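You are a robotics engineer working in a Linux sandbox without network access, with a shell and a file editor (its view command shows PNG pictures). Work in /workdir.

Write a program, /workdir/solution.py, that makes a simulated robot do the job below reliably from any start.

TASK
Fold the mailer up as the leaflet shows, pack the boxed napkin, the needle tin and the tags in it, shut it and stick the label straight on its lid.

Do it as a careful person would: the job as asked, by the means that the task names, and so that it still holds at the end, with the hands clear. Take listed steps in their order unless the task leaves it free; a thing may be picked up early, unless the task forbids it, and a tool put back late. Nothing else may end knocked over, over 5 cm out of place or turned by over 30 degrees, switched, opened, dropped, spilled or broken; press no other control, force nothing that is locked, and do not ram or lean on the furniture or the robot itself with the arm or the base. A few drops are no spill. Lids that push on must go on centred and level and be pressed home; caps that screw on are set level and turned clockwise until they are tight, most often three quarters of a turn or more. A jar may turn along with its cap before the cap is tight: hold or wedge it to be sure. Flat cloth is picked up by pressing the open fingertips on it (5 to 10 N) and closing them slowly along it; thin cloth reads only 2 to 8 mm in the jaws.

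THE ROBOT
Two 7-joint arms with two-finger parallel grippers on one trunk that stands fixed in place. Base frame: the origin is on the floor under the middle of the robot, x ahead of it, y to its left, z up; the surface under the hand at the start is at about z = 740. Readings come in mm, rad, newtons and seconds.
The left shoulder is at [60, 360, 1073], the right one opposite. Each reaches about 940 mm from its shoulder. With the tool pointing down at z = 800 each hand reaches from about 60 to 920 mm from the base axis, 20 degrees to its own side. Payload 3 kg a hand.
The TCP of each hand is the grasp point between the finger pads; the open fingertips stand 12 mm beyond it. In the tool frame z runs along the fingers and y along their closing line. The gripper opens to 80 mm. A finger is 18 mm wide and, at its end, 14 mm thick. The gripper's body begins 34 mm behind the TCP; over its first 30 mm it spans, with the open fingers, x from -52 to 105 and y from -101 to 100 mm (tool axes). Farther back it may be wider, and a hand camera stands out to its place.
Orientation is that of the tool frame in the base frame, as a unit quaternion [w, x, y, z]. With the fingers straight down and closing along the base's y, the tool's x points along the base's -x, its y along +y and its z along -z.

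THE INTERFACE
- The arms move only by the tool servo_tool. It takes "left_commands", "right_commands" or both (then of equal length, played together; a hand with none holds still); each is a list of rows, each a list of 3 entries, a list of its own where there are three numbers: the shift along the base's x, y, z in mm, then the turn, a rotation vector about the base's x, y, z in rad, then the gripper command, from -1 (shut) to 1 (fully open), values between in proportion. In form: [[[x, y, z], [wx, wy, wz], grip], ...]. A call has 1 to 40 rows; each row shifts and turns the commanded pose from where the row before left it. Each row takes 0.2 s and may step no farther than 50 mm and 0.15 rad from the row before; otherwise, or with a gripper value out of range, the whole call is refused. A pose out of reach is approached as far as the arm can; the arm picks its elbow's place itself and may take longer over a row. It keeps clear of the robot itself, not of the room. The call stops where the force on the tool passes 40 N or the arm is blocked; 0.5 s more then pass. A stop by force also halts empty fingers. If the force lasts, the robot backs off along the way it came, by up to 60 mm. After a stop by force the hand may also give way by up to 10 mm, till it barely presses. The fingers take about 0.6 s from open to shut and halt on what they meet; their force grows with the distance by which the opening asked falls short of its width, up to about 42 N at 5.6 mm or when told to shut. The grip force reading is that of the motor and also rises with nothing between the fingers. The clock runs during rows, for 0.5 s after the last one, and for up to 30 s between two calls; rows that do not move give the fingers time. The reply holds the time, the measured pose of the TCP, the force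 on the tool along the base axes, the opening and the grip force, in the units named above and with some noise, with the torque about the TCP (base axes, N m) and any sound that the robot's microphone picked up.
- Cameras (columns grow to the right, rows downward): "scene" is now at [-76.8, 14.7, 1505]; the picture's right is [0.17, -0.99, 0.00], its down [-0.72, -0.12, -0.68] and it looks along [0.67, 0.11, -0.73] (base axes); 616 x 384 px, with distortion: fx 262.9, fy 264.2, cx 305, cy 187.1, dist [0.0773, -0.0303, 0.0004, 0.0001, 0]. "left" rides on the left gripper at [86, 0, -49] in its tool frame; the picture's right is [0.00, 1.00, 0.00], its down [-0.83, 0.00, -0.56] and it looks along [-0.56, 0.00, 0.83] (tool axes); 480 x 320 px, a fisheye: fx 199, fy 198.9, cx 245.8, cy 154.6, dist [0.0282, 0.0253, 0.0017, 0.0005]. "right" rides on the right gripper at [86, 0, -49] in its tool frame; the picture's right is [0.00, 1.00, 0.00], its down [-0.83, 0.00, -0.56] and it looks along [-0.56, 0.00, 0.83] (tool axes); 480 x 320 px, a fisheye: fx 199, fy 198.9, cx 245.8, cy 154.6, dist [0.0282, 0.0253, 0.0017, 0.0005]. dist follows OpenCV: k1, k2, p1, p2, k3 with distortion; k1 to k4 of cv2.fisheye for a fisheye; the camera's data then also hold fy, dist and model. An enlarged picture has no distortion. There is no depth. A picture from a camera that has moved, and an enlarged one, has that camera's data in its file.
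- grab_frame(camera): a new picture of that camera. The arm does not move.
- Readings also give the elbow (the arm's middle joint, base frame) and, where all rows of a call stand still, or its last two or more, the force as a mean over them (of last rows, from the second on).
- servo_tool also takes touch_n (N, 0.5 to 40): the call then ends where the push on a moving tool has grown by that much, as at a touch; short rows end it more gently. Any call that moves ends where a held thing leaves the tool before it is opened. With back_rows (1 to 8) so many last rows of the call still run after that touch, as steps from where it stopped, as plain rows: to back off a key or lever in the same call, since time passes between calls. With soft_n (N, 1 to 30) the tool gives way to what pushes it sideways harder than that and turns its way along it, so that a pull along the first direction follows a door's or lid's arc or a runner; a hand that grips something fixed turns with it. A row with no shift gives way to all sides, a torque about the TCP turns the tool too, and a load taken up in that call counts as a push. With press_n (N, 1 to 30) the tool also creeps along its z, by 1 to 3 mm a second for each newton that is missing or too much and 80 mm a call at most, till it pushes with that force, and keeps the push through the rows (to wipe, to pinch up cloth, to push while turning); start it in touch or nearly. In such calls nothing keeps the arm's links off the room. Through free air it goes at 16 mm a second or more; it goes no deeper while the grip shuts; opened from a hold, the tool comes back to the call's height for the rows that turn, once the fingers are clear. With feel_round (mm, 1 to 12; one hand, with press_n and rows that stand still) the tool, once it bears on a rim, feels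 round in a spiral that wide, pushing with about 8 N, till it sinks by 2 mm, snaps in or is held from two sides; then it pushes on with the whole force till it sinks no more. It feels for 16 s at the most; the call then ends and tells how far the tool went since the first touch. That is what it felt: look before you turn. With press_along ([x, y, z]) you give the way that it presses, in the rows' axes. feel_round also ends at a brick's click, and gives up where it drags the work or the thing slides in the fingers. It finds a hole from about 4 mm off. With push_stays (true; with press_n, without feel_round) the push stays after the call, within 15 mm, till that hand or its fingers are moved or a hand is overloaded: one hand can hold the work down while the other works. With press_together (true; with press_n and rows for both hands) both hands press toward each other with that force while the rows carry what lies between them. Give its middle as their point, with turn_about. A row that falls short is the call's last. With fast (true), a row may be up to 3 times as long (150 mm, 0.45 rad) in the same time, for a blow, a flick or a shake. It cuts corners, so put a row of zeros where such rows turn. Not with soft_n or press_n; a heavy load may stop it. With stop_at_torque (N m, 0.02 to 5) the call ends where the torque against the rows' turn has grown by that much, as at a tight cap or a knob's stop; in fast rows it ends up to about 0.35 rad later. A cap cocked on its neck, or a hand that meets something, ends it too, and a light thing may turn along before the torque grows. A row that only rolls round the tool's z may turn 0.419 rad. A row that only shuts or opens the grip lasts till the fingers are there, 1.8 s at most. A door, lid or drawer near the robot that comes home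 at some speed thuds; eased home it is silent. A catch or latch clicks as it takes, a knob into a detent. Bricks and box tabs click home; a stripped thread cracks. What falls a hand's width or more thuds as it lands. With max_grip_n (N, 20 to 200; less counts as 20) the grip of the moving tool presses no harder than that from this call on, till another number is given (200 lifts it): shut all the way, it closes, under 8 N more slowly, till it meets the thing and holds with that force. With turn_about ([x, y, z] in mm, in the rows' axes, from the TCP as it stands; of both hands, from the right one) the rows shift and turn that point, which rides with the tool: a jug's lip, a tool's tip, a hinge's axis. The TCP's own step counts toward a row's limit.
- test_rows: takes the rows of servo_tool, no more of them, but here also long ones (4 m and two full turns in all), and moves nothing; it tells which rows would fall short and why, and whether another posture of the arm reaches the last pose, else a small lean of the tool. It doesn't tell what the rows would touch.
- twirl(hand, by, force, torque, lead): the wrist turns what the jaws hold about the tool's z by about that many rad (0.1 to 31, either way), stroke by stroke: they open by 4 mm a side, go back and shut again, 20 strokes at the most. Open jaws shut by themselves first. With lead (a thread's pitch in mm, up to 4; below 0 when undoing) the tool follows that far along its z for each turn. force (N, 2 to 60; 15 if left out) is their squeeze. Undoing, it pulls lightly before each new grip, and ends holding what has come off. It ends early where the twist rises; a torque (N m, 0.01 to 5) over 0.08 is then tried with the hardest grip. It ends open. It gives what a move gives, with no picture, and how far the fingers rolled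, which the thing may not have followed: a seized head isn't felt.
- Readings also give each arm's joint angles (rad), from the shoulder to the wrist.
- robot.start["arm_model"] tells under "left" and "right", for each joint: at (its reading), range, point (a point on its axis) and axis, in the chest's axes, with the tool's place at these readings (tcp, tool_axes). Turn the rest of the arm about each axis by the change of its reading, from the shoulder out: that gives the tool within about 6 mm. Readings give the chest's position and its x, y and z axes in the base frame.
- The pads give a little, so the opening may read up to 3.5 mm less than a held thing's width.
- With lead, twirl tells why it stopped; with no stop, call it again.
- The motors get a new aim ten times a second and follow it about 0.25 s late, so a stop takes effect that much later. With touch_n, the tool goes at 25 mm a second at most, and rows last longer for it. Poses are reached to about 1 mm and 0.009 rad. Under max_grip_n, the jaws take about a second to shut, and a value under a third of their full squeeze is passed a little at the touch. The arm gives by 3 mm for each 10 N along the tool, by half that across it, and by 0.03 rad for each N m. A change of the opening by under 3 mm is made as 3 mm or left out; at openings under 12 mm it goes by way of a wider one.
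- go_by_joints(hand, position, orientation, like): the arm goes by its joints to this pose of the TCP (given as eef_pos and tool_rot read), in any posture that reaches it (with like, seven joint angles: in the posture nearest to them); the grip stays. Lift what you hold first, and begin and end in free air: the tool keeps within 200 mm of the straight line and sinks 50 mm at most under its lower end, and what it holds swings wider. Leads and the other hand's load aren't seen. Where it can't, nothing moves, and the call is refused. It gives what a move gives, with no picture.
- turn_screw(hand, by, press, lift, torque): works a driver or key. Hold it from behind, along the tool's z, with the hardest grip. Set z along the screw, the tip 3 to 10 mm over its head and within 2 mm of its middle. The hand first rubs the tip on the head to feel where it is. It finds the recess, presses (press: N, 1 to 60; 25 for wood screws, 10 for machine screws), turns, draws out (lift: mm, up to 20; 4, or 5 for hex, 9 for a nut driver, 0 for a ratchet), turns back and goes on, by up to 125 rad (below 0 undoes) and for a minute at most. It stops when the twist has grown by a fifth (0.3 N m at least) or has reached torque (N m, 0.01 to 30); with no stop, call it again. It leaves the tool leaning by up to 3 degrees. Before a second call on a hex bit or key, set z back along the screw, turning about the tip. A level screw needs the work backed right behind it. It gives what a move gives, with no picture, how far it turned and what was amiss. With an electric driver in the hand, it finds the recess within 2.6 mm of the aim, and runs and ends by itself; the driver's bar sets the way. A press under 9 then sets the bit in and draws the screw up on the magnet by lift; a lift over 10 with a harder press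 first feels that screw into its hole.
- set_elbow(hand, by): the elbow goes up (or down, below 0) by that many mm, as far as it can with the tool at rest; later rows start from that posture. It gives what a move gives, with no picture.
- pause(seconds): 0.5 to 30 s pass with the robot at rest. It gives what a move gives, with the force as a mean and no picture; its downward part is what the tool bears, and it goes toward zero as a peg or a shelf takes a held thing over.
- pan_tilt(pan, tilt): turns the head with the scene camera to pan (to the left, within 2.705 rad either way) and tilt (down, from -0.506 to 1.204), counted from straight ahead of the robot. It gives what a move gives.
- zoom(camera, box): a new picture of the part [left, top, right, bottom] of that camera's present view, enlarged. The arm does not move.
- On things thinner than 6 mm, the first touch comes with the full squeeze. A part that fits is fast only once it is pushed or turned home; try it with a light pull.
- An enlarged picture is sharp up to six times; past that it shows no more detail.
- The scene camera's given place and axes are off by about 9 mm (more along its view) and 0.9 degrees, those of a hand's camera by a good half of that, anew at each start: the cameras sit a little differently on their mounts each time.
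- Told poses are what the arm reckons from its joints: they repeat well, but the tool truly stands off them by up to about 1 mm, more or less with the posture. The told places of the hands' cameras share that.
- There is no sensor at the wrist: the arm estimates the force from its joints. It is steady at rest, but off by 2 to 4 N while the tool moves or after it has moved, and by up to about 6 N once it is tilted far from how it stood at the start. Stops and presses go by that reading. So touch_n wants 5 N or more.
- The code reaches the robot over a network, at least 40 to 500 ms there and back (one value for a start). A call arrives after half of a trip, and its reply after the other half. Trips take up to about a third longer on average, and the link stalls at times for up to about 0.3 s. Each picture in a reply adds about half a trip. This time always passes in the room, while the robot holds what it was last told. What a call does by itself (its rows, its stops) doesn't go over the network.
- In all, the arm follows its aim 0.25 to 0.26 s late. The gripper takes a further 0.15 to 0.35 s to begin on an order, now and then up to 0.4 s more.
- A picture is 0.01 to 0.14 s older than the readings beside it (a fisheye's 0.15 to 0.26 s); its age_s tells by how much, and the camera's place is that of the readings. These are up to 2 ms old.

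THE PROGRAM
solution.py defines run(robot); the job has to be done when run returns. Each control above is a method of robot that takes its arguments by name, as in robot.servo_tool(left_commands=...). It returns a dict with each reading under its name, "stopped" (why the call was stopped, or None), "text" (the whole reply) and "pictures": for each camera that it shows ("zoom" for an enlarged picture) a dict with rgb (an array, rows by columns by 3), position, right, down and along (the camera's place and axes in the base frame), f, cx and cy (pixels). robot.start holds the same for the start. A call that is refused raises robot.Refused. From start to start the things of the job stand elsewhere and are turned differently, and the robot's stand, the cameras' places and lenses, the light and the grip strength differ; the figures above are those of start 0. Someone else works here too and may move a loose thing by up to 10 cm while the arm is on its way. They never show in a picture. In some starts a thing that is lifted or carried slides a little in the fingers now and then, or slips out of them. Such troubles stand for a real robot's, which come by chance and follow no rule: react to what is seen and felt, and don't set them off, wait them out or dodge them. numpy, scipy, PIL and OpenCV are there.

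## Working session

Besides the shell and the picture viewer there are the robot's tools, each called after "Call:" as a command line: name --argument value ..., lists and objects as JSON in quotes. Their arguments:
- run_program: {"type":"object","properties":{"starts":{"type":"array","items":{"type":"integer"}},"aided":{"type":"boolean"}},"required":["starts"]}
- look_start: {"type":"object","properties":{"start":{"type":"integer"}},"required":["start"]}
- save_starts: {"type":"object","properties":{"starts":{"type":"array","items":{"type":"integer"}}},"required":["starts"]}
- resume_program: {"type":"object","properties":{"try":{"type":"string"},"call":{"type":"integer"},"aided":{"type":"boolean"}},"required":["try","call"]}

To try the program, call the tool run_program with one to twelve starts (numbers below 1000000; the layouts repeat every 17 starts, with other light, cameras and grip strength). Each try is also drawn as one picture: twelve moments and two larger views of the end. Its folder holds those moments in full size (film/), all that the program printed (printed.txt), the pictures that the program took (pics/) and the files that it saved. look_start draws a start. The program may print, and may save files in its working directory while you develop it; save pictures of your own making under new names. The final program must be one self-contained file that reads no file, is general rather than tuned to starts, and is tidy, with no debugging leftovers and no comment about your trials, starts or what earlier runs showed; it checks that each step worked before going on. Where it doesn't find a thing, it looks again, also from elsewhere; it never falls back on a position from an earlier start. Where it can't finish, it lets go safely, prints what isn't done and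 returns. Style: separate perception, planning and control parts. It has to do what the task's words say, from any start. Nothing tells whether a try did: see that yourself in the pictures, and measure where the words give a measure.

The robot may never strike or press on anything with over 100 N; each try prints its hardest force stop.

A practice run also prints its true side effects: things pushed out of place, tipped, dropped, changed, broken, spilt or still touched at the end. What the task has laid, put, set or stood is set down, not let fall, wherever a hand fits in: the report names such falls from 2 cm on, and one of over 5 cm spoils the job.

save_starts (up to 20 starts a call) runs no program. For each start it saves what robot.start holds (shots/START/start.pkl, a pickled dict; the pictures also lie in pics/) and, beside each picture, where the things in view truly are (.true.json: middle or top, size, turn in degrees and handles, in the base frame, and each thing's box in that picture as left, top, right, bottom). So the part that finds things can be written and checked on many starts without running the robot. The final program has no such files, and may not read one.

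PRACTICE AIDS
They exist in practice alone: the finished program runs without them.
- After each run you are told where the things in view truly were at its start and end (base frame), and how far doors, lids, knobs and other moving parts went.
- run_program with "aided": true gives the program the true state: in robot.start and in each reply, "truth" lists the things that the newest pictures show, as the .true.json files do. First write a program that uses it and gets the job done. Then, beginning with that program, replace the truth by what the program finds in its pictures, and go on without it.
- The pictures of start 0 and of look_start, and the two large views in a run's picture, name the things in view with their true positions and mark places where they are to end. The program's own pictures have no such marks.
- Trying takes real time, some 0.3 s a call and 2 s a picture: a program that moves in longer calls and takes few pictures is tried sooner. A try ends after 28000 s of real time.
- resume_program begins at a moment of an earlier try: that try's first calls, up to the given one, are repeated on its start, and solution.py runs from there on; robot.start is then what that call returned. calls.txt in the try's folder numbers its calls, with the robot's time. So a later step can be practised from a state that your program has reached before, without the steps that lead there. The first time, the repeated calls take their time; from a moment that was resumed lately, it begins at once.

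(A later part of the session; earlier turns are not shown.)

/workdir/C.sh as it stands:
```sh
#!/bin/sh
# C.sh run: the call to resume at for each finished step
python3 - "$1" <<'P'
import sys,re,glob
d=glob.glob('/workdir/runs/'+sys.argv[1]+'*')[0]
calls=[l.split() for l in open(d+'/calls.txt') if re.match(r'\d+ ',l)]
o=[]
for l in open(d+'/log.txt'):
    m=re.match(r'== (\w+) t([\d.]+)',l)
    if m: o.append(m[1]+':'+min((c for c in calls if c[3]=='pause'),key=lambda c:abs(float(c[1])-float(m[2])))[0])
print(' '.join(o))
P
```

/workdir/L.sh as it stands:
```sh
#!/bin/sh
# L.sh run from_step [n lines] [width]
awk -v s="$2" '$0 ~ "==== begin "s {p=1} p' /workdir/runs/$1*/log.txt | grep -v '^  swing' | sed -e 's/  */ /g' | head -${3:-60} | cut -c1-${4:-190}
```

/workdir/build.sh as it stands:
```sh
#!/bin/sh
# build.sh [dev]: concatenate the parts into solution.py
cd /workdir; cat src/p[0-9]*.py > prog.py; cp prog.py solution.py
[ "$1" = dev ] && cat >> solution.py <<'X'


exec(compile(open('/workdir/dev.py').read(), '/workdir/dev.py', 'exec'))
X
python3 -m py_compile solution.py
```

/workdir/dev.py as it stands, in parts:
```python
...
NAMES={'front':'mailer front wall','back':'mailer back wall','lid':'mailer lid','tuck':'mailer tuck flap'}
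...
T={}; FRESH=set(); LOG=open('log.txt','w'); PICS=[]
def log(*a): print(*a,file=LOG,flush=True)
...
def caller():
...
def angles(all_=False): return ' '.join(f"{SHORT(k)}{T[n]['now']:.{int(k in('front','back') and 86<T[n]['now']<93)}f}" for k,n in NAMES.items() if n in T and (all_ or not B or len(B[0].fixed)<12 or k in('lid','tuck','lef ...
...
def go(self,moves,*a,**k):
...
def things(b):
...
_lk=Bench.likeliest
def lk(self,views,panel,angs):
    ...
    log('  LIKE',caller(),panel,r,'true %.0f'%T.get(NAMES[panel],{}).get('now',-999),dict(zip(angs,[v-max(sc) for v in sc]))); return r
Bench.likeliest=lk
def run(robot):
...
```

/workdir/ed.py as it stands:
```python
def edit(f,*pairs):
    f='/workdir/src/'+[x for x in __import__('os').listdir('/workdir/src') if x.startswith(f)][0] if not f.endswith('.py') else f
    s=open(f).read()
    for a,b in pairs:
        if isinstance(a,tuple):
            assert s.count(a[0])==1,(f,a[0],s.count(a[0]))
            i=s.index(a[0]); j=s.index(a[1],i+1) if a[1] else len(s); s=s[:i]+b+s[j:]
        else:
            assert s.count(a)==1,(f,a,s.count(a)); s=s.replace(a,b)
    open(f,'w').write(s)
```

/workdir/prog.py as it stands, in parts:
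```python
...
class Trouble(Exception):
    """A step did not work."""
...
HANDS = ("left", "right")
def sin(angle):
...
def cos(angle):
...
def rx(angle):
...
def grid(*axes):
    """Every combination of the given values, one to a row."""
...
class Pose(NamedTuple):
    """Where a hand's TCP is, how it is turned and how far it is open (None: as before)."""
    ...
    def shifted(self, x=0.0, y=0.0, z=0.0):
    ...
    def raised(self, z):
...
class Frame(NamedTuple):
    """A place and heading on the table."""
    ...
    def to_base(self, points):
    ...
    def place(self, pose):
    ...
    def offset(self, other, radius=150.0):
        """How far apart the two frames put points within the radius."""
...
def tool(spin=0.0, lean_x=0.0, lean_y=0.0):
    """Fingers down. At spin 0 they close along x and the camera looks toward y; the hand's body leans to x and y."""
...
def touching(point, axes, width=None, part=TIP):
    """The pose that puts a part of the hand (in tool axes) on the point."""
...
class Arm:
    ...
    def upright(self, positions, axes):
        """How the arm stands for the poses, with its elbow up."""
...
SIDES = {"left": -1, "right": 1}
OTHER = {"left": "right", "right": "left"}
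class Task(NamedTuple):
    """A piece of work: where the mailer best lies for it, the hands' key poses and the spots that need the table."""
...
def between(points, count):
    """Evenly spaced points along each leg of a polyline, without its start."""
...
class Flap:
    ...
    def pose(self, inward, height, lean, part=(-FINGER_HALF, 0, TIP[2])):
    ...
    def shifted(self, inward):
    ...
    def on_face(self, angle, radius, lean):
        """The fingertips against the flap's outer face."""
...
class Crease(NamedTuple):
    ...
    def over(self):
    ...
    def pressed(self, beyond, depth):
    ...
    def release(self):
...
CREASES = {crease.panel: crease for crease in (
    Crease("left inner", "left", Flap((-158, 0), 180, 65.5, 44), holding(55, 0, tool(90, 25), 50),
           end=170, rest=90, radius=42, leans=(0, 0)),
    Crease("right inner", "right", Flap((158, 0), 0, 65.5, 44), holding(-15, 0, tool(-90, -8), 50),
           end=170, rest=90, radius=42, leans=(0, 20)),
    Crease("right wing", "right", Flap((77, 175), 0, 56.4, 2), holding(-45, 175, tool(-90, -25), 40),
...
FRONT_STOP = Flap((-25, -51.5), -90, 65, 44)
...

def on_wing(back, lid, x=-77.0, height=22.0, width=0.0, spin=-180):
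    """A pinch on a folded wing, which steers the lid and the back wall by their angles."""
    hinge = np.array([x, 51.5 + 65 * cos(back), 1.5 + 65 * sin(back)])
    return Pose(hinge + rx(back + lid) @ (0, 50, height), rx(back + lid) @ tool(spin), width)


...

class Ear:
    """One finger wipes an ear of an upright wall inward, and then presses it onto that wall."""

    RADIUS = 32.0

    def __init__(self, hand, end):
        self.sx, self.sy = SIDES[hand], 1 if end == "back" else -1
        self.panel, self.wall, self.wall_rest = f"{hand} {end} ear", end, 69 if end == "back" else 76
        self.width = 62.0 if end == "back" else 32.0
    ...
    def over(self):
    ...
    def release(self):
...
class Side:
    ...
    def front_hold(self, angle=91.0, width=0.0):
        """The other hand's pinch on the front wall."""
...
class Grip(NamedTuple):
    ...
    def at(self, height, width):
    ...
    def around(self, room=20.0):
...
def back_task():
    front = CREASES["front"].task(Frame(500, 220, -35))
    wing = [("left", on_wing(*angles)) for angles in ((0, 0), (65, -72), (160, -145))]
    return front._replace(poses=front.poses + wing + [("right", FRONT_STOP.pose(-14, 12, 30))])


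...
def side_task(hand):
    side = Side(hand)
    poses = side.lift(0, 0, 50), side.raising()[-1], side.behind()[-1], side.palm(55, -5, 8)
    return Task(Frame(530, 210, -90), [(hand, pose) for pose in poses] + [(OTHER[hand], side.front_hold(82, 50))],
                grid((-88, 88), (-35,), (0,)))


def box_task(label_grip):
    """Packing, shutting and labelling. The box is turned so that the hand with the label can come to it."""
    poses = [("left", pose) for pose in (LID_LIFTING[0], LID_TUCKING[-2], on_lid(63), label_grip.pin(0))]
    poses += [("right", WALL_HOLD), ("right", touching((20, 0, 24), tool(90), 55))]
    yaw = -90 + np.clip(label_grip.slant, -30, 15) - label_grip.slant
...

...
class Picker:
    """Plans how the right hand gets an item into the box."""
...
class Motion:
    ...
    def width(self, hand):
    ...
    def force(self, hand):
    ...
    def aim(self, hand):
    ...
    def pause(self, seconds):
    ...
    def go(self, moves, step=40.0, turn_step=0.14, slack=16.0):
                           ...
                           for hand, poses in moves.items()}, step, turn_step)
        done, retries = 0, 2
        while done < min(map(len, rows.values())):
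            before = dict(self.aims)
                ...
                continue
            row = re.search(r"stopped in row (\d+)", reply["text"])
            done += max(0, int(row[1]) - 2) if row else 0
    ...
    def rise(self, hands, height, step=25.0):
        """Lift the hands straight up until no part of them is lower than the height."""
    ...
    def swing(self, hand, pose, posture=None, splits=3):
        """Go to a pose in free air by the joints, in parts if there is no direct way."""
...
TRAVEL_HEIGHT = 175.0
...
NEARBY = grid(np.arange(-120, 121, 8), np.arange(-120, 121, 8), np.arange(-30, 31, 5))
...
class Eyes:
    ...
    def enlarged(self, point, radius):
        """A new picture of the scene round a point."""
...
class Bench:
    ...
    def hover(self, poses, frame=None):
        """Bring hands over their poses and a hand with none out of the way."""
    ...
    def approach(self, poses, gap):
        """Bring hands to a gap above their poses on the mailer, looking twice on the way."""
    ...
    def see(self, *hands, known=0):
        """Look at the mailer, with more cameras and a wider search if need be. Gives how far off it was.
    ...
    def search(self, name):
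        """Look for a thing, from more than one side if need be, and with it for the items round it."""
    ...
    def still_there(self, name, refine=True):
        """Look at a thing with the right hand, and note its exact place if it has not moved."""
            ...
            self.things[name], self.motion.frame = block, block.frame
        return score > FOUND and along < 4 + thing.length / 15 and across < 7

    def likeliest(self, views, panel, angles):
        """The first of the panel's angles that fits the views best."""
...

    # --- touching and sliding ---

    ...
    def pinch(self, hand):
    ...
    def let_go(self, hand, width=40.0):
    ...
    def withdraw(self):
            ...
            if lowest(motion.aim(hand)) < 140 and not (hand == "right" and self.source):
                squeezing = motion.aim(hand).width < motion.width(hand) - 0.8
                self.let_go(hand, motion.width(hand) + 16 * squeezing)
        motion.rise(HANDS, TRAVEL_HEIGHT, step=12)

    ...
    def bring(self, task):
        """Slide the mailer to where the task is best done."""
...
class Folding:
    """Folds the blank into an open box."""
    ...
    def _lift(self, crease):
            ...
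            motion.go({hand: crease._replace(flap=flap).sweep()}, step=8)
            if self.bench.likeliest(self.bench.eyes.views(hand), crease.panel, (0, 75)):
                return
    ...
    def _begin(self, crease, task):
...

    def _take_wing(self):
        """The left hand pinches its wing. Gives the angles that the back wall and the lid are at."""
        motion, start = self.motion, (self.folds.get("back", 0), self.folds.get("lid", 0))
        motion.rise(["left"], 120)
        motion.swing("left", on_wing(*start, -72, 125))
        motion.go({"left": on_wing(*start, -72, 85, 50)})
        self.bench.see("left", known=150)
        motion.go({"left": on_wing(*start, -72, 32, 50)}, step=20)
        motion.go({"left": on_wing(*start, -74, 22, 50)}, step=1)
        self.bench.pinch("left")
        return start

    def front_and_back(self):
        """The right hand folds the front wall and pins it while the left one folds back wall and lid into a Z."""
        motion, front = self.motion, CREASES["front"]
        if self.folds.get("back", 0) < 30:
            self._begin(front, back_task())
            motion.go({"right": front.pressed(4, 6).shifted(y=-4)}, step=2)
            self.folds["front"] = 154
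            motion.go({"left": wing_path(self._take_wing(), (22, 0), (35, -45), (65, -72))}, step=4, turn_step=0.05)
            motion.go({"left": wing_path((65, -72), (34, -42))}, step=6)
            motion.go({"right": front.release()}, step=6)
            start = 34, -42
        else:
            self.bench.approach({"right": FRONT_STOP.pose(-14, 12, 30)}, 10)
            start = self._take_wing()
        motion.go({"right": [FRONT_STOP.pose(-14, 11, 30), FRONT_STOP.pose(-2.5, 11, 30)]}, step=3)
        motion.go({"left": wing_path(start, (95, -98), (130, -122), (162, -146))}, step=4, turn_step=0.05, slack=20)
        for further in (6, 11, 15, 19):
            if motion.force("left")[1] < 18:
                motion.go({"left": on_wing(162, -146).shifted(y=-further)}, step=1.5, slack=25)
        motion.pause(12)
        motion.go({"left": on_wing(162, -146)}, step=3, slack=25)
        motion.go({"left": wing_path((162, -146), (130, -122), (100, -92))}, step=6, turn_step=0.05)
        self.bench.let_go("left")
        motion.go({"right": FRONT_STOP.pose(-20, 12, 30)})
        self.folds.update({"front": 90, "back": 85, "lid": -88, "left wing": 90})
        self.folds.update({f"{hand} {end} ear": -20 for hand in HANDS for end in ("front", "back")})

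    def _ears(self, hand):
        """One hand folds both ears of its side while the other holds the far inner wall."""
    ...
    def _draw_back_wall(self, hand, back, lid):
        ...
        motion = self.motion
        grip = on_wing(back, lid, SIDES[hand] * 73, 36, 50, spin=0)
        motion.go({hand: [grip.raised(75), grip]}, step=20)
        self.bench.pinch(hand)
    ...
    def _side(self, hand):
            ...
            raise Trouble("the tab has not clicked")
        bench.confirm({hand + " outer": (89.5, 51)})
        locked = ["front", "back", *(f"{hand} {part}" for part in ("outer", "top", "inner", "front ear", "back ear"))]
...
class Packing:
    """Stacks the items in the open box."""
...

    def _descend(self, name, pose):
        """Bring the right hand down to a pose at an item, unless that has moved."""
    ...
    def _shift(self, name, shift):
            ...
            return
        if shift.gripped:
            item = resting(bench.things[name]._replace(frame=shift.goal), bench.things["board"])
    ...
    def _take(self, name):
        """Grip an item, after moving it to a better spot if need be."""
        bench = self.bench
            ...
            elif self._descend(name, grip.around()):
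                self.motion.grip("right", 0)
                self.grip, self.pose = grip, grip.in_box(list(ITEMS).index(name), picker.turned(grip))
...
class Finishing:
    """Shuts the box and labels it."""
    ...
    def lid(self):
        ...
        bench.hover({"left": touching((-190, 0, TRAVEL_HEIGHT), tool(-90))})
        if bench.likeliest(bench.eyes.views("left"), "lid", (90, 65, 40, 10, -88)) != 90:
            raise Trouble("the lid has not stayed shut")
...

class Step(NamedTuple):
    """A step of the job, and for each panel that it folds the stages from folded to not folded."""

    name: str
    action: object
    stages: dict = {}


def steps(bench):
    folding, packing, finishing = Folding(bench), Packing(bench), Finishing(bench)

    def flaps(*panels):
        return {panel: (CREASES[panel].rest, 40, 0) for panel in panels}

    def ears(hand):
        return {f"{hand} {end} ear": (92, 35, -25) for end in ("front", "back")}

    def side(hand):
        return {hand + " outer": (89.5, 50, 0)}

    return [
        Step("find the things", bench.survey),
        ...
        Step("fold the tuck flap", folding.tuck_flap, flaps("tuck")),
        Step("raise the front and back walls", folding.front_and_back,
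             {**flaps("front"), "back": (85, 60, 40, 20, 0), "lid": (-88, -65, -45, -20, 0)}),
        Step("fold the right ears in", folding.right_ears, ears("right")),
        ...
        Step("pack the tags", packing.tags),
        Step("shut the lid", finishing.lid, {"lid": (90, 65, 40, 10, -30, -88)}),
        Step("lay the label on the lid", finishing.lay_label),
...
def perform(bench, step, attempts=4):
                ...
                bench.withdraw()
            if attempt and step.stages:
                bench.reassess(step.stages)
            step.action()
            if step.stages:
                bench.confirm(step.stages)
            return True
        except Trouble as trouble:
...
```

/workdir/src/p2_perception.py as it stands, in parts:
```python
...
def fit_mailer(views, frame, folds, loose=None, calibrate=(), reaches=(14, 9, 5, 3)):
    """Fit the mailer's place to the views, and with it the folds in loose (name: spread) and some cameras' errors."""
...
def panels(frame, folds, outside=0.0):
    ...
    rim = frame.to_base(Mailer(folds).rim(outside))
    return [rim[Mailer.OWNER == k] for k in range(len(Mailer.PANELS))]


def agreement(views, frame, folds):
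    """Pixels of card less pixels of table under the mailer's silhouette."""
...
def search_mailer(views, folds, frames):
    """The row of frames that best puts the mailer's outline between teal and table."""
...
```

Call:
resume_program --try "099_start25" --call 311 --aided true

```text
start 25: the program ran to its end; ended at 566 s after 31 calls; force stops 0; side effects: mailer front is still touched; mailer left dust is still touched; picture: runs/102_start25/film.png
truly, at the start (base frame, mm): mailer middle [631.0, 234.0, 741.0], turned -37.0 degrees; boxed napkin middle [682.0, -138.0, 754.0], turned 99.0 degrees; mailer inside top [633.0, 238.0, 743.0], turned -37.0 degrees; needle tin middle [768.0, -176.0, 754.0], turned 92.0 degrees; tags middle [756.0, -81.0, 754.0], turned 101.0 degrees; label middle [588.0, -150.0, 821.0], turned 97.0 degrees; label feeder middle [543.0, -155.0, 783.0], turned 97.0 degrees; mailer left front ear middle [495.0, 234.0, 741.0], turned to -0.0 degrees (shut 90.0, open 0.0); mailer front wall middle [580.0, 168.0, 741.0], turned to 0.0 degrees (shut 90.0, open 0.0); mailer left outer wall middle [535.0, 308.0, 741.0], turned to -0.0 degrees (shut 90.0, open 0.0); mailer left wall top middle [506.0, 330.0, 741.0], turned to -0.0 degrees (shut 90.0, open 0.0); mailer left inner wall middle [479.0, 351.0, 741.0], turned to -0.0 degrees (shut 90.0, open 0.0); mailer right front ear middle [666.0, 104.0, 741.0], turned to -0.0 degrees (shut 90.0, open 0.0); order board middle [638.0, -143.0, 743.0], turned 97.0 degrees; mailer left back ear middle [596.0, 365.0, 741.0], turned to 0.0 degrees (shut 90.0, open 0.0); mailer back wall middle [682.0, 301.0, 741.0], turned to -0.0 degrees (shut 90.0, open 0.0)
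truly, at the end (base frame, mm): mailer middle [568.0, 221.0, 741.0], turned -32.0 degrees; boxed napkin middle [682.0, -138.0, 754.0], turned 99.0 degrees; mailer inside top [571.0, 224.0, 743.0], turned -32.0 degrees; label middle [588.0, -150.0, 821.0], turned 97.0 degrees; mailer left lid wing middle [588.0, 397.0, 792.0], turned to 90.2 degrees (shut 90.0, open 0.0); mailer front wall middle [556.0, 201.0, 757.0], turned to 151.9 degrees (shut 90.0, open 0.0); mailer lid middle [654.0, 358.0, 768.0], turned to -20.8 degrees (shut 90.0, open 0.0); mailer left back ear middle [520.0, 346.0, 753.0], turned to 0.3 degrees (shut 90.0, open 0.0); mailer tuck flap middle [686.0, 409.0, 796.0], turned to 67.0 degrees (shut 90.0, open 0.0); mailer left front ear middle [466.0, 248.0, 770.0], turned to -42.6 degrees (shut 90.0, open 0.0); mailer back wall middle [612.0, 290.0, 754.0], turned to 22.5 degrees (shut 90.0, open 0.0); mailer right front ear middle [638.0, 140.0, 770.0], turned to -42.6 degrees (shut 90.0, open 0.0); mailer left outer wall middle [466.0, 285.0, 742.0], turned to 0.2 degrees (shut 90.0, open 0.0); mailer right outer wall middle [671.0, 156.0, 742.0], turned to 0.2 degrees (shut 90.0, open 0.0); mailer right lid wing middle [714.0, 319.0, 791.0], turned to 103.3 degrees (shut 90.0, open 0.0); mailer right back ear middle [702.0, 231.0, 753.0], turned to 0.2 degrees (shut 90.0, open 0.0)
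truly, parts that move: mailer left front ear turns from 90 (shut) to 0 (open) degrees: -0 at the start, -42.6 to -0 on the way, -42.6 at the end; mailer front wall turns from 90 (shut) to 0 (open) degrees: 0 at the start, 0 to 151.9 on the way, 151.9 at the end; mailer left outer wall turns from 90 (shut) to 0 (open) degrees: -0 at the start, -0 to 0.3 on the way, 0.2 at the end; mailer left wall top turns from 90 (shut) to 0 (open) degrees: -0 at the start, -0 to -0 on the way, -0 at the end; mailer left inner wall turns from 90 (shut) to 0 (open) degrees: -0 at the start, -0 to 85.1 on the way, 85.1 at the end; mailer right front ear turns from 90 (shut) to 0 (open) degrees: -0 at the start, -42.6 to -0 on the way, -42.6 at the end; mailer left back ear turns from 90 (shut) to 0 (open) degrees: 0 at the start, 0 to 0.3 on the way, 0.3 at the end; mailer back wall turns from 90 (shut) to 0 (open) degrees: -0 at the start, -0 to 52.4 on the way, 22.5 at the end
local (-76,166,24)
start t530 w 2.7 at (-76,166,13) lag (0,0,0) F (-2,1,3) Tq 0.08 F149 T67 li85 lfe-29 lw90 rfe-29 rw103 (0,0)
(22, 0, 0) t534 w 2.7 at (-77,154,52) lag (0,0,-2) F (0,2,-1) Tq 0.23 F149 B20 L2 T67 li85 lfe-30 lw90 rfe-30 rw103 (0,0)
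(40, 0, 0) t539 w 2.7 at (-77,133,82) lag (0,0,-1) F (-3,2,-4) Tq 0.25 F149 B38 L2 T67 li85 lfe-31 lw90 rfe-31 rw103 (0,0)
(27, -12, 0) t544 w 2.7 at (-77,154,52) lag (0,-1,-2) F (-1,-1,-4) Tq 0.09 F150 B23 L-5 T67 li85 lfe-32 lw90 rfe-32 rw103 (0,0)
(27, -24, 5) t548 w 2.7 at (-77,157,42) lag (0,0,-2) F (-3,1,0) Tq 0.55 F150 B20 L-13 T67 lfe-33 lw90 rfe-33 rw103 (0,0)
(28, -34, 12) t551 w 2.7 at (-76,157,35) lag (0,-1,-2) F (1,1,-2) Tq 0.44 F150 B26 L-33 T67 lfe-36 lw90 rfe-36 rw103 (1,0)
(35, -45, 14) t554 w 2.7 at (-77,153,39) lag (0,-1,-2) F (-1,2,-4) Tq 0.33 F151 B33 L-47 T67 lfe-39 lw90 rfe-39 rw103 (1,0)
(48, -60, 10) t557 w 2.7 at (-78,145,48) lag (-1,1,-2) F (-1,4,-3) Tq 0.45 F152 B42 L-54 T67 lfe-41 lw90 rfe-41 rw103 (0,-2)
(65, -72, 0) t561 w 2.7 at (-78,133,67) lag (-1,3,3) F (-6,10,8) Tq 0.24 F152 B52 L-50 T67 lfe-42 lw90 rfe-42 (1,-3)
(34, -42, 0) t566 w 2.7 at (-76,155,40) lag (1,-1,-1) F (-2,-1,3) Tq -0.01 F152 B22 L-21 T67 lfe-43 lw90 rfe-43 rw103 (0,-2)
end F152 B22 L-21 T67 lt6 li85 lfe-43 lw90 rt3 ri87 rfe-43 rw103
```

```bash
cd /workdir && ./L.sh 099_start18 napkin 30 150; grep -h "FIND still_there" runs/09[5-9]*/log.txt | sed -e 's/  */ /g' | cut -c1-110 | awk 'NR%1==0' | grep -v label | head -70
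```

```text
==== begin napkin
 hover:1536 t1049 r at(431,197,175) lag(0,0,0) F(0,0,1) w24 | 
 hover:1549 t1053 r at(453,-179,250) lag(0,0,0) F(1,0,0) w80 | lw87 rw88
 FIND _spot:1640 boxed napkin (512,-181,-52) score 0.78 err[1.2 2.3] yaw-0.3 z14 0.0s
 FIND _spot:1641 boxed napkin (512,-180,-52) score 0.79 err[1.3 2.2] yaw-0.4 z14 0.1s
 FIND _spot:1642 boxed napkin (512,-180,-52) score 0.79 err[1.3 2.2] yaw-0.4 z14 0.0s
 FIND _spot:1640 needle tin (420,-188,-59) score 1.00 err[1.3 1.7] yaw0.3 z14 0.0s
 FIND _spot:1641 needle tin (420,-188,-59) score 1.00 err[1.5 1.7] yaw0.3 z14 0.1s
 FIND _spot:1642 needle tin (420,-188,-59) score 1.00 err[1.5 1.7] yaw0.3 z14 0.0s
 FIND _spot:1640 tags (477,-266,-50) score 0.91 err[0.4 1.1] yaw0.5 z14 0.0s
 FIND _spot:1641 tags (477,-266,-50) score 0.91 err[0.4 1.1] yaw0.5 z14 0.1s
 FIND _spot:1642 tags (477,-266,-50) score 0.91 err[0.4 1.1] yaw0.5 z14 0.0s
 hover:1549 t1062 r at(84,0,177) lag(0,0,0) F(-1,0,1) w0 | lw87 rw88
 FIND still_there:1668 boxed napkin (511,-183,-51) score 0.62 err[0.5 5.4] yaw-0.9 z14 0.0s
 _descend:2072 t1066 r at(84,0,38) lag(0,0,-1) F(0,0,0) w0 | lw87
 FIND still_there:1668 boxed napkin (517,-177,-52) score 0.47 err[ 1. -3.3] yaw0.2 z14 0.0s
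 hover:1536 t1069 r at(563,-249,177) lag(0,0,0) F(0,0,0) w0 | lw87 rw88
 hover:1549 t1073 r at(451,-183,250) lag(0,0,0) F(1,1,1) w80 | lw87
 FIND _spot:1640 boxed napkin (512,-180,-53) score 0.80 err[1.9 2.5] yaw0.6 z14 0.0s
 FIND _spot:1641 boxed napkin (512,-180,-52) score 0.80 err[1.8 2.4] yaw0.3 z14 0.1s
 FIND _spot:1642 boxed napkin (512,-180,-52) score 0.80 err[1.8 2.4] yaw0.3 z14 0.0s
 FIND _spot:1640 needle tin (419,-187,-59) score 0.99 err[2. 1.9] yaw0.3 z14 0.0s
 FIND _spot:1641 needle tin (420,-187,-59) score 0.99 err[1.8 1.8] yaw0.3 z14 0.1s
 FIND _spot:1642 needle tin (420,-187,-59) score 0.99 err[1.8 1.8] yaw0.3 z14 0.0s
 FIND _spot:1640 tags (476,-266,-50) score 0.93 err[1.1 1.1] yaw0.5 z14 0.0s
 FIND _spot:1641 tags (477,-266,-50) score 0.91 err[0.6 1.4] yaw0.5 z14 0.0s
 FIND _spot:1642 tags (477,-266,-50) score 0.91 err[0.6 1.4] yaw0.5 z14 0.0s
 hover:1549 t1082 r at(85,1,177) lag(1,1,0) F(0,-1,1) w0 | lw87 rw88
 FIND still_there:1668 boxed napkin (511,-183,-51) score 0.65 err[0.4 4.5] yaw-1.5 z14 0.0s
 _descend:2072 t1085 r at(84,0,38) lag(0,0,0) F(0,1,1) w0 | lw87
 FIND still_there:1616 boxed napkin (513,-241,-173) score 0.90 err[ 0.9 -1.7] yaw-0.2 z14 0.0s
 FIND still_there:1616 boxed napkin (515,-240,-173) score 0.66 err[ 3.3 -1.5] yaw-0.2 z14 0.0s
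 FIND still_there:1616 boxed napkin (595,-231,-172) score 0.79 err[-2.1 -2.2] yaw-0.7 z14 0.0s
 FIND still_there:1616 boxed napkin (604,-231,-173) score 0.73 err[ 7. -2.4] yaw-0.0 z14 0.0s
 FIND still_there:1616 needle tin (556,-156,-180) score 0.99 err[ 2.7 -1.1] yaw0.1 z14 0.0s
 FIND still_there:1616 needle tin (557,-157,-180) score 1.00 err[ 3.9 -1.6] yaw0.1 z14 0.0s
 FIND still_there:1616 tags (459,-165,-171) score 0.97 err[ 1.9 -2.3] yaw-0.0 z14 0.0s
 FIND still_there:1616 tags (460,-164,-171) score 1.00 err[ 2.4 -1.9] yaw-0.0 z14 0.0s
 FIND still_there:1616 boxed napkin (816,-198,79) score 0.84 err[ 1.1 -0.5] yaw-0.5 z14 0.0s
 FIND still_there:1616 boxed napkin (802,-182,81) score 0.53 err[12.3 0.7] yaw0.5 z14 0.0s
 FIND still_there:1616 boxed napkin (802,-171,81) score 0.93 err[ 1.1 -0.7] yaw-0.2 z14 0.0s
 FIND still_there:1616 boxed napkin (803,-168,80) score 0.81 err[-2.2 -0.1] yaw1.3 z14 0.0s
 FIND still_there:1616 boxed napkin (772,-370,96) score 0.77 err[-0.3 -2. ] yaw-0.4 z8 0.0s
 FIND still_there:1616 boxed napkin (770,-369,93) score 0.56 err[-0.8 -3.9] yaw2.5 z8 0.0s
 FIND still_there:1616 needle tin (883,-263,71) score 1.00 err[ 1.5 -0.4] yaw-0.4 z14 0.0s
 FIND still_there:1616 needle tin (884,-264,71) score 1.00 err[2. 0.3] yaw-0.4 z14 0.0s
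 FIND still_there:1616 needle tin (827,-349,69) score 0.68 err[1.6 1. ] yaw2.3 z8 0.0s
 FIND still_there:1616 needle tin (822,-352,71) score 0.55 err[ 6.1 -3.3] yaw-0.4 z8 0.0s
 FIND still_there:1616 tags (906,-171,80) score 1.00 err[1.6 0. ] yaw-0.0 z14 0.0s
 FIND still_there:1616 tags (906,-171,80) score 1.00 err[ 1.6 -0.1] yaw0.1 z14 0.0s
 FIND still_there:1616 tags (906,-171,81) score 1.00 err[1.6 0. ] yaw-0.8 z14 0.0s
 FIND still_there:1616 tags (906,-171,81) score 1.00 err[ 1.6 -0.1] yaw-0.7 z14 0.0s
 FIND still_there:1632 tags (906,-171,81) score 1.00 err[1.6 0.1] yaw-0.8 z14 0.0s
 FIND still_there:1632 tags (906,-171,80) score 1.00 err[1.6 0.2] yaw0.1 z14 0.0s
 FIND still_there:1632 tags (820,-314,103) score 0.98 err[ 2.7 -1.3] yaw-1.5 z12 0.0s
 FIND still_there:1632 tags (821,-315,101) score 0.59 err[ 4.1 -1. ] yaw1.2 z12 0.0s
 FIND still_there:1633 boxed napkin (733,-139,102) score 0.75 err[-0. 1.7] yaw1.2 z14 0.0s
 FIND still_there:1633 boxed napkin (731,-139,102) score 0.52 err[0.4 0.2] yaw0.5 z14 0.0s
 FIND still_there:1633 boxed napkin (714,-58,102) score 0.78 err[ 0.7 -0.5] yaw0.4 z14 0.0s
 FIND still_there:1633 boxed napkin (714,-57,101) score 0.77 err[ 0.1 -0.4] yaw0.8 z14 0.0s
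 FIND still_there:1633 needle tin (816,-171,95) score 0.99 err[ 0. -3.1] yaw0.8 z14 0.0s
 FIND still_there:1633 needle tin (815,-173,95) score 0.83 err[ 1.2 -3.9] yaw0.8 z14 0.0s
 FIND still_there:1633 tags (799,-76,104) score 0.99 err[-1.1 -1.5] yaw1.3 z14 0.0s
 FIND still_there:1633 tags (799,-77,104) score 1.00 err[-0.4 -1.6] yaw1.3 z14 0.0s
 FIND still_there:1633 tags (779,-109,104) score 0.99 err[-1.7 -0.6] yaw1.3 z14 0.0s
 FIND still_there:1633 tags (779,-108,104) score 1.00 err[-1.8 -0.1] yaw1.3 z14 0.0s
 FIND still_there:1633 boxed napkin (773,-151,21) score 0.80 err[-3. 0.3] yaw0.4 z14 0.0s
 FIND still_there:1633 boxed napkin (763,-155,21) score 0.49 err[7.1 0.3] yaw-0.1 z14 0.0s
 FIND still_there:1633 boxed napkin (710,-170,31) score 0.89 err[-2.4 -0.3] yaw0.1 z14 0.0s
 FIND still_there:1633 boxed napkin (710,-170,31) score 0.76 err[-2.4 -0.8] yaw0.1 z14 0.0s
 FIND still_there:1633 needle tin (750,-243,14) score 1.00 err[-0. -0.8] yaw0.1 z14 0.0s
 FIND still_there:1633 needle tin (749,-243,14) score 1.00 err[ 0.7 -1. ] yaw0.1 z14 0.0s
 FIND still_there:1633 tags (841,-212,23) score 1.00 err[-0. 0.3] yaw-0.1 z14 0.0s
 FIND still_there:1633 tags (840,-212,22) score 0.62 err[ 0.8 -0.6] yaw0.8 z14 0.0s
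 FIND still_there:1633 tags (802,-218,22) score 1.00 err[-0.4 0.4] yaw0.8 z14 0.0s
 FIND still_there:1633 tags (801,-218,23) score 0.98 err[ 0. -0.3] yaw-0.1 z14 0.0s
 FIND still_there:1633 boxed napkin (700,-109,179) score 0.95 err[-2.1 -0.5] yaw-0.0 z14 0.0s
 FIND still_there:1633 boxed napkin (702,-109,179) score 0.73 err[0.3 0.3] yaw-0.2 z14 0.0s
 FIND still_there:1633 boxed napkin (778,-112,178) score 0.82 err[-4.7 -1.2] yaw0.6 z14 0.0s
 FIND still_there:1633 boxed napkin (787,-113,178) score 0.82 err[ 3.7 -1.7] yaw0.6 z14 0.0s
 FIND still_there:1633 boxed napkin (779,-153,178) score 0.85 err[-3.4 -0.9] yaw0.5 z14 0.0s
 FIND still_there:1633 boxed napkin (786,-153,178) score 0.79 err[ 3.6 -1.3] yaw0.5 z14 0.0s
 FIND still_there:1633 needle tin (753,-32,172) score 0.91 err[-0.4 -1.4] yaw-0.2 z14 0.0s
 FIND still_there:1633 needle tin (753,-32,172) score 1.00 err[-0.4 -1.4] yaw-0.2 z14 0.0s
 FIND still_there:1633 needle tin (751,-30,-8) score 1.00 err[ 3. -0.4] yaw-0.0 z14 0.0s
 FIND still_there:1633 needle tin (750,-29,-8) score 0.99 err[ 4.3 -0.9] yaw-0.0 z14 0.0s
 FIND still_there:1633 tags (657,-28,181) score 0.75 err[-1.4 -0.7] yaw-0.4 z14 0.0s
 FIND still_there:1633 tags (638,-46,162) score 0.00 err[-69.8 41.6] yaw17.4 z14 0.0s
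 FIND still_there:1633 tags (689,-108,179) score 1.00 err[-2.3 0.3] yaw-0.1 z14 0.0s
 FIND still_there:1633 tags (688,-107,179) score 1.00 err[-2.8 0.8] yaw-0.1 z14 0.0s
 FIND still_there:1633 tags (671,-41,178) score 0.76 err[-1.1 -1. ] yaw0.8 z14 0.0s
 FIND still_there:1633 tags (671,-41,179) score 1.00 err[-1.1 -1. ] yaw-0.1 z14 0.0s
 FIND still_there:1633 boxed napkin (703,-327,69) score 0.90 err[-0.5 0.1] yaw0.2 z14 0.0s
 FIND still_there:1633 boxed napkin (701,-328,72) score 0.59 err[ 1.2 -1.2] yaw-3.5 z14 0.0s
 FIND still_there:1633 boxed napkin (673,-402,68) score 0.83 err[-2.4 -1.3] yaw1.1 z14 0.0s
 FIND still_there:1633 boxed napkin (672,-403,68) score 0.76 err[-1.6 -1.6] yaw1.1 z14 0.0s
 FIND still_there:1633 needle tin (756,-403,62) score 0.99 err[ 0.9 -1.7] yaw0.2 z14 0.0s
 FIND still_there:1633 needle tin (755,-404,61) score 1.00 err[ 2.3 -1.7] yaw1.1 z14 0.0s
 FIND still_there:1633 tags (794,-315,72) score 1.00 err[ 1. -1.3] yaw-0.5 z14 0.0s
 FIND still_there:1633 tags (794,-315,71) score 1.00 err[ 1.2 -1.8] yaw0.4 z14 0.0s
```

```bash
cd /workdir && sed -n 195,285p src/p2_perception.py
```

```text
def search_mailer(views, folds, frames):
    """The row of frames that best puts the mailer's outline between teal and table."""
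    mailer = Mailer(folds)
    inside, outside = mailer.rim(outside=-9.0)[::4], mailer.rim(outside=12.0)[::2]
    score = np.zeros(len(frames))
    for view in views:
        typical = Frame(*np.median(frames, 0))
        cover = view.cover(panels(typical, folds))
        around = outside[view.read(cover, view.project(typical.to_base(outside))) < 0.5]
        for part in np.array_split(np.arange(len(frames)), len(frames) // 2000 + 1):
            score[part] += view.verdict(to_base_all(frames[part], inside)).mean(1)
            score[part] -= view.verdict(to_base_all(frames[part], around)).sum(1) / max(len(around), 1)
    return Frame(*frames[score.argmax()])


def find_blank(view):
    """The flat blank anywhere on the table, or None."""
    cells = grid(np.arange(250, 1050, 10), np.arange(-600, 750, 10), [TABLE_Z])
    teal = (view.verdict(cells) > 0).reshape(80, -1).astype(np.uint8)
    count, _, stats, centres = cv2.connectedComponentsWithStats(cv2.erode(teal, np.ones((5, 5))))
    if count < 2:
        return None
    column, row = centres[1 + stats[1:, cv2.CC_STAT_AREA].argmax()]
    near = np.arange(-108, 109, 12)
    coarse = search_mailer([view], {}, grid(250 + 10 * row + near, -600 + 10 * column + near, np.arange(-180, 180, 6)))
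    sighting = fit_mailer([view], coarse, {}, reaches=(25, 18, 12, 8))
    return sighting.frame if sighting.support >= 60 and sighting.misfit < 0.35 else None


def likeness(view, name):
    """For each pixel, from -1 to 1: does it look like that thing?"""
    wood = view.light[(view.teal < WOOD) & (view.yellow > 0.08)]
    light = view.light / (np.percentile(wood, 70) if len(wood) > 200 else np.percentile(view.light, 80))
    pale = [(0.06 - view.yellow) / 0.03, (view.teal + 0.07) / 0.03]
    signs = {"board": [(view.teal + 0.04) / 0.04],
             "feeder": [(0.5 - light) / 0.1, (0.1 - view.teal) / 0.03, (0.03 - view.yellow) / 0.03],
             "tags": [(view.yellow - 0.175) / 0.035],
             "needle tin": [(view.teal - 0.105) / 0.04],
             "boxed napkin": [(0.014 - view.teal) / 0.02, (light - 0.5) / 0.1, *pale],
             "label": [(0.07 - view.teal) / 0.05, (light - 0.72) / 0.25, *pale]}[name]
    return np.clip(np.min(signs, 0), -1, 1).astype(np.float32)


def block_scores(view, image, block, frames, bands):
    """For each row of frames, from -1 to 1: how well the block's silhouette fits the image."""
    rim, outward = block.rim(max(block.length / 10, 2 * bands[0]))
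    edge = to_base_all(frames, np.column_stack([rim, np.full(len(rim), block.top)]))
    out = to_base_all(frames, np.column_stack([rim + outward, np.full(len(rim), block.top)])) - edge
    edge[..., 2] -= (((view.position - edge) * out).sum(-1) > 0) * (block.top - block.bottom)
    pixels = view.project(edge)
    across = view.project(edge + out) - pixels
    steps = [view.read(image, pixels - band * across) - view.read(image, pixels + band * across) for band in bands]
    return np.mean(steps, (0, 2)) / 2


def find_block(views, name, block, span=12.0, turns=8.0, ignored=()):
    """The block at its best place within span and turns of where it was, and how well it fits there.

    What shows within the ignored polygons is taken for something else. Of the tin, only the lid is coloured.
    """
    images = [np.minimum(likeness(view, name), 1 - 2 * view.cover(ignored)) for view in views]
    bottom, block = block.bottom, block._replace(bottom=block.top - 2) if name == "needle tin" else block
    step = min(block.width / 6, max(span / 4, 1.5))
    while True:
        turn_step = np.degrees(step / (0.5 * max(block.length, block.width)))
        shifts = step * np.arange(-np.ceil(span / step), np.ceil(span / step) + 1)
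        frames = block.frame + grid(shifts, shifts, np.linspace(-turns, turns, 1 + 2 * round(turns / turn_step)))
        bands = (max(1.0, step), max(2.5, 2 * step))
        scores = np.concatenate([np.mean([block_scores(view, image, block, part, bands)
                                          for view, image in zip(views, images)], 0)
                                 for part in np.array_split(frames, len(frames) // 4000 + 1)])
        block = block._replace(frame=Frame(*frames[scores.argmax()]))
        if step < 0.6:
            scores = [block_scores(view, image, block, [block.frame], (3.0, 5.0)) for view, image in zip(views, images)]
            return block._replace(bottom=bottom), np.mean(scores)
        span, turns, step = 1.5 * step, min(turns, 1.5 * turn_step), step / 2.5


def find_board(view):
    """The order board, with its y toward the feeder, or None."""
    frames = grid(np.arange(380, 900, 14), np.arange(-450, 60, 14), np.arange(-180, 180, 10))
    patches = (("feeder", 1, grid((-44, 44), (52, 95, 140), [FEEDER_TOP])),
               ("feeder", 1, grid((-20, 20), (108, 140), [FEEDER_TOP])),
               ("label", 1, grid((-12, 12), (28, 50, 72), [FEEDER_TOP])),
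               ("board", 1, grid((-80, 0, 80), (-145, -90), [BOARD_TOP])),
               ("board", -1, grid((-115, 115), (-170, -100), [0])))
    scores = sum(sign * view.read(likeness(view, name), view.project(to_base_all(frames, points))).mean(1)
                 for name, sign, points in patches)
    board = Block(Frame(*frames[scores.argmax()]), 190.0, 320.0, 0.0, BOARD_TOP)
    board, score = find_block([view], "board", board, span=24, turns=12)
```

```bash
cd /workdir && python3 - <<'E'
from ed import edit
edit('p4',
(('def on_wing(','class Ear:'),'''def on_wing(back, lid, tilt=0.0, x=-77.0, height=22.0, width=0.0, spin=-180):
    """A pinch on a folded wing, which steers the lid and the back wall by their angles."""
    hinge = np.array([x, 51.5 + 65 * cos(back), 1.5 + 65 * sin(back)])
    return Pose(hinge + rx(back + lid) @ (0, 50, height), rx(back + lid + tilt) @ tool(spin), width)


def wing_path(*angles):
    return [on_wing(*way) for way in between(angles, 4)]


def wing_grip(hand, back=82.0, lid=-88.0):
    """Open fingers round the wing of the hand's side, with the back wall about upright."""
    return on_wing(back, lid, 10 - back - lid, SIDES[hand] * 73, 36, 50, spin=0)


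# Angles of back wall, lid and hand. The lid's crease takes a torque, so the hand tilts on by what the pads give.
Z_CREASING = (20, 0, 0), (40, 0, 0), (27, -12, 0), (27, -24, -5), (28, -34, -12), (35, -45, -14), (65, -72, -12)
Z_HALF = 34, -42, -8
Z_FOLDING = (65, -70, -8), (95, -98, -8), (130, -122, -4), (162, -146, 0)
Z_RETURN = (162, -146, 0), (130, -122, 0), (100, -92, 0)
Z_STAGES = [{"back": back, "lid": lid}
            for back, lid in ((85, -88), (62, -66), (42, -46), (25, -28), (20, 0), (12, 22), (0, 0))]


def stages(panel, *angles):
    return [{panel: angle} for angle in angles]


'''),
('''    wing = [("left", on_wing(*angles)) for angles in ((0, 0), (65, -72), (160, -145))]''',
 '''    wing = [("left", on_wing(*angles)) for angles in ((0, 0), Z_CREASING[-2], Z_FOLDING[-1])]'''),
(('    return Task(Frame(530, 210, -90), [(hand, pose)','def box_task'),'''    holds = [(OTHER[hand], side.front_hold(82, 50)), *((either, wing_grip(either)) for either in HANDS)]
    return Task(Frame(530, 210, -90), [(hand, pose) for pose in poses] + holds, grid((-88, 88), (-35,), (0,)))


'''))
edit('p6',
('''        done, retries = 0, 2
''','''        holding = [hand for hand in HANDS if self.aims[hand].width == 0 and self.width(hand) > 1.5]
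        done, retries = 0, 2
'''),
('''            row = re.search(''','''            if "left the tool" in reply["stopped"] and any(self.width(hand) < 0.8 for hand in holding):
                raise Trouble("the fingers lost their hold")
            row = re.search('''))
edit('p7',
(('    def likeliest(','    # --- touching'),'''    def likeliest(self, views, stages):
        """Which of the stages, each a set of folds, fits the views best."""
        return int(np.argmax([agreement(views, self.mailer, {**self.folds, **stage}) for stage in stages]))

    def confirm(self, *parts):
        """Check that each part of the card looks most like the first of its stages, the folded one."""
        self.motion.rise(HANDS, TRAVEL_HEIGHT)
        views = self.eyes.views(*HANDS)
        for part in parts:
            if self.likeliest(views, part):
                raise Trouble(f"the {next(iter(part[0]))} is not folded")

    def reassess(self, *parts):
        """After a mishap, find the mailer again, and the stages that its parts are at."""
        self.hover({})
        views = [self.eyes.enlarged(self.mailer.to_base((0, 40, 30)), 330)]
        self.hover({"left": touching((-90, 30, 260), tool(-90))})
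        views += self.eyes.views("left")
        for _ in range(2):
            self.mailer = search_mailer(views, self.folds, self.mailer + NEARBY)
            self.mailer = fit_mailer(views, self.mailer, self.folds).frame
            for part in parts:
                self.folds.update(part[self.likeliest(views, part)])

'''),
('and across < 7','and across < 11'),
('''                squeezing = motion.aim(hand).width < motion.width(hand) - 0.8
                self.let_go(hand, motion.width(hand) + 16 * squeezing)
''','''                width = motion.width(hand)
                squeezing = motion.aim(hand).width < width - 0.8
                self.let_go(hand, max(width + 16 * squeezing, 28 * (width > 0.8)))
'''),
('self.bench.likeliest(self.bench.eyes.views(hand), crease.panel, (0, 75))','self.bench.likeliest(self.bench.eyes.views(hand), stages(crease.panel, 0, 75))'),
(('    def _take_wing(','        motion.go({"right": FRONT_STOP.pose(-20'),'''    def _take_wing(self):
        """The left hand pinches its wing. Gives the angles that the back wall, the lid and the hand are at."""
        bench, motion = self.bench, self.motion
        start = [self.folds.get(panel, 0) for panel in ("back", "lid", "hand")]
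        motion.rise(["left"], 120)
        motion.swing("left", on_wing(*start, -72, 125))
        motion.go({"left": on_wing(*start, -72, 85, 50)})
        bench.see("left", known=150)
        start = bench.seen_folds.get("back", 0), bench.seen_folds.get("lid", 0), 0
        motion.go({"left": on_wing(*start, -72, 32, 50)}, step=20)
        motion.go({"left": on_wing(*start, -74, 22, 50)}, step=1)
        bench.pinch("left")
        return start

    def _pin_front(self):
        self.motion.go({"right": CREASES["front"].pressed(4, 6).shifted(y=-4)}, step=2)
        self.folds["front"] = 154

    def front_and_back(self):
        """The right hand folds the front wall and pins it while the left one folds back wall and lid into a Z."""
        motion, front = self.motion, CREASES["front"]
        if self.folds.get("front", 0) < 60:
            self._begin(front, back_task())
            self._pin_front()
            start = self._take_wing()
        else:
            self.bench.bring(back_task())
            self.bench.approach({"right": front.flap.on_face(55, 48, front.leans[0])}, 0)
            start = self._take_wing()
            motion.go({"right": front.over()}, step=8)
            self._pin_front()
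        motion.go({"left": wing_path(start, *Z_CREASING[start[0] > 20:], Z_HALF)}, step=4, turn_step=0.05)
        motion.go({"right": front.release()}, step=6)
        motion.go({"right": [FRONT_STOP.pose(-14, 11, 30), FRONT_STOP.pose(-2.5, 11, 30)]}, step=3)
        motion.go({"left": wing_path(Z_HALF, *Z_FOLDING)}, step=4, turn_step=0.05, slack=20)
        folded = on_wing(*Z_FOLDING[-1])
        for further in (6, 11, 15, 19):
            if motion.force("left")[1] < 18:
                motion.go({"left": folded.shifted(y=-further)}, step=1.5, slack=25)
        motion.pause(12)
        motion.go({"left": folded}, step=3, slack=25)
        motion.go({"left": wing_path(*Z_RETURN)}, step=6, turn_step=0.05)
        self.bench.let_go("left")
'''),
('''        start = [self.folds.get(panel, 0) for panel in ("back", "lid", "hand")]
''','''        start = self.folds.get("back", 0), self.folds.get("lid", 0), 0
'''),
('''        grip = on_wing(back, lid, SIDES[hand] * 73, 36, 50, spin=0)
''','''        grip = wing_grip(hand, back, lid)
'''),
('bench.confirm({hand + " outer": (89.5, 51)})','bench.confirm(stages(hand + " outer", 89.5, 51))'))
edit('p8',
(('    def _descend(','        if shift.gripped'),'''    def _descend(self, name, pose, settled):
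        """Bring the right hand down to a pose at an item, unless that has moved since it was seen."""
        bench, motion = self.bench, self.motion
        bench.hover({"right": pose}, bench.things[name].frame)
        if settled or bench.still_there(name):
            motion.go({"right": pose.raised(28)}, step=25)
            if settled or bench.still_there(name, refine=False):
                motion.go({"right": [pose.raised(24), pose]}, step=8)
                return True
        return False

    def _shift(self, name, shift):
        bench, motion = self.bench, self.motion
'''),
(('        """Grip an item, after','                self.motion.grip("right", 0)'),'''        """Grip an item, after moving it to a better spot if need be. Three like sightings outweigh the close looks."""
        bench, places = self.bench, []
        for _ in range(8):
            if not bench.search(name):
                raise Trouble(f"the {name} cannot be found")
            places.append(bench.things[name].frame)
            settled = len(places) > 2 and all(place.offset(places[-1], 30) < 8 for place in places[-3:])
            picker = Picker(bench.planner, name, bench.mailer)
            grip, cost = picker.grip()
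            shift = picker.shift() if cost > 0.8 else None
            if shift and shift.cost < cost:
                if self._descend(name, shift.start, settled):
                    self._shift(name, shift)
            elif self._descend(name, grip.around(), settled):
'''),
('''bench.likeliest(bench.eyes.views("left"), "lid", (90, 65, 40, 10, -88)) != 90:''','''bench.likeliest(bench.eyes.views("left"), stages("lid", 90, 65, 40, 10, -88)):'''))
edit('p9',
(('class Step(','    return [\n'),'''class Step(NamedTuple):
    """A step of the job, and for each part of the card that it folds the stages from folded to not folded."""

    name: str
    action: object
    parts: list = []


def steps(bench):
    folding, packing, finishing = Folding(bench), Packing(bench), Finishing(bench)

    def flaps(*panels):
        return [stages(panel, CREASES[panel].rest, 40, 0) for panel in panels]

    def ears(hand):
        return [stages(f"{hand} {end} ear", 92, 35, -25) for end in ("front", "back")]

    def side(hand):
        return [stages(hand + " outer", 89.5, 50, 0)]

'''),
('''folding.front_and_back,
             {**flaps("front"), "back": (85, 60, 40, 20, 0), "lid": (-88, -65, -45, -20, 0)}),''','''folding.front_and_back, flaps("front") + [Z_STAGES]),'''),
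('{"lid": (90, 65, 40, 10, -30, -88)}','[stages("lid", 90, 65, 40, 10, -30, -88)]'),
('''            if attempt and step.stages:
                bench.reassess(step.stages)
            step.action()
            if step.stages:
                bench.confirm(step.stages)
''','''            if attempt and step.parts:
                bench.reassess(*step.parts)
            step.action()
            if step.parts:
                bench.confirm(*(part[:1] + part[2:] for part in step.parts))
'''))
edit('dev.py',(('def lk(','Bench.likeliest=lk'),'''def lk(self,views,st):
    r=_lk(self,views,st); sc=[int(agreement(views,self.mailer,{**self.folds,**a})) for a in st]
    log('  LIKE',caller(),*st[0],list(st[r].values()),'true',*['%.0f'%T.get(NAMES[p],{}).get('now',-999) for p in st[0]],{'/'.join(map(str,a.values())):v-max(sc) for a,v in zip(st,sc)}); return r
'''))
E
grep -n "holding\b" src/*.py | head; grep -n "def fit_mailer" -A48 src/p2_perception.py | grep -n "folds" ; sed -n 178,194p src/p2_perception.py; echo '{"stop":"front_and_back"}' > cfg.json; ./build.sh dev
```

```text
src/p4_moves.py:105:def holding(x, y, axes, width):
src/p4_moves.py:110:    Crease("left inner", "left", Flap((-158, 0), 180, 65.5, 44), holding(55, 0, tool(90, 25), 50),
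src/p4_moves.py:112:    Crease("right inner", "right", Flap((158, 0), 0, 65.5, 44), holding(-15, 0, tool(-90, -8), 50),
src/p4_moves.py:114:    Crease("right wing", "right", Flap((77, 175), 0, 56.4, 2), holding(-45, 175, tool(-90, -25), 40),
src/p4_moves.py:116:    Crease("left wing", "left", Flap((-77, 175), 180, 56.4, 2), holding(45, 175, tool(90, 25), 2),
src/p4_moves.py:118:    Crease("tuck", "left", Flap((0, 216.4), 90, 60, 44), holding(0, 138, tool(0, 0, -25), 50),
src/p4_moves.py:120:    Crease("front", "right", Flap((0, -51.5), -90, 65, 44), holding(0, 38, tool(-180, 0, 25), 50),
src/p6_control.py:93:        holding = [hand for hand in HANDS if self.aims[hand].width == 0 and self.width(hand) > 1.5]
src/p6_control.py:104:            if "left the tool" in reply["stopped"] and any(self.width(hand) < 0.8 for hand in holding):
src/p6_control.py:118:        """After a stop, ease the hands back to their poses, a holding hand first."""
1:157:def fit_mailer(views, frame, folds, loose=None, calibrate=(), reaches=(14, 9, 5, 3)):
2:158-    """Fit the mailer's place to the views, and with it the folds in loose (name: spread) and some cameras' errors."""
4:160-    prior = np.array([*frame, *(folds.get(name, 0.0) for name in loose), *np.zeros(6 * len(calibrate))])
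11:167-        return Frame(*values[:3]), {**folds, **dict(zip(loose, values[3:]))}
28:184-def panels(frame, folds, outside=0.0):
30:186-    rim = frame.to_base(Mailer(folds).rim(outside))
34:190-def agreement(views, frame, folds):
36:192-    polygons = panels(frame, folds)
40:196-def search_mailer(views, folds, frames):
42:198-    mailer = Mailer(folds)
47:203-        cover = view.cover(panels(typical, folds))
    place, angles = unpack(guess)
    outlines = [Outline(view, place, angles, reaches[-1]) for view in views]
    right, wrong = sum(o.right.sum() for o in outlines), sum(o.wrong.sum() for o in outlines)
    return Sighting(place, angles, right, wrong / max(right + wrong, 1))


def panels(frame, folds, outside=0.0):
    """The outlines of the mailer's panels in space."""
    rim = frame.to_base(Mailer(folds).rim(outside))
    return [rim[Mailer.OWNER == k] for k in range(len(Mailer.PANELS))]


def agreement(views, frame, folds):
    """Pixels of card less pixels of table under the mailer's silhouette."""
    polygons = panels(frame, folds)
    return sum((view.cover(polygons) * ((view.teal > TEAL) * 1.0 - (view.teal < WOOD))).sum() for view in views)
```

```bash
cd /workdir && python3 - <<'E'
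from ed import edit
edit('p6',('        holding = [','        gripping = ['),('for hand in holding)','for hand in gripping)'))
E
./build.sh dev; ./C.sh 099_start25
```

```text
survey:32 left_inner_wall:90 right_inner_wall:128 wings:202 tuck_flap:256 front_and_back:335
```

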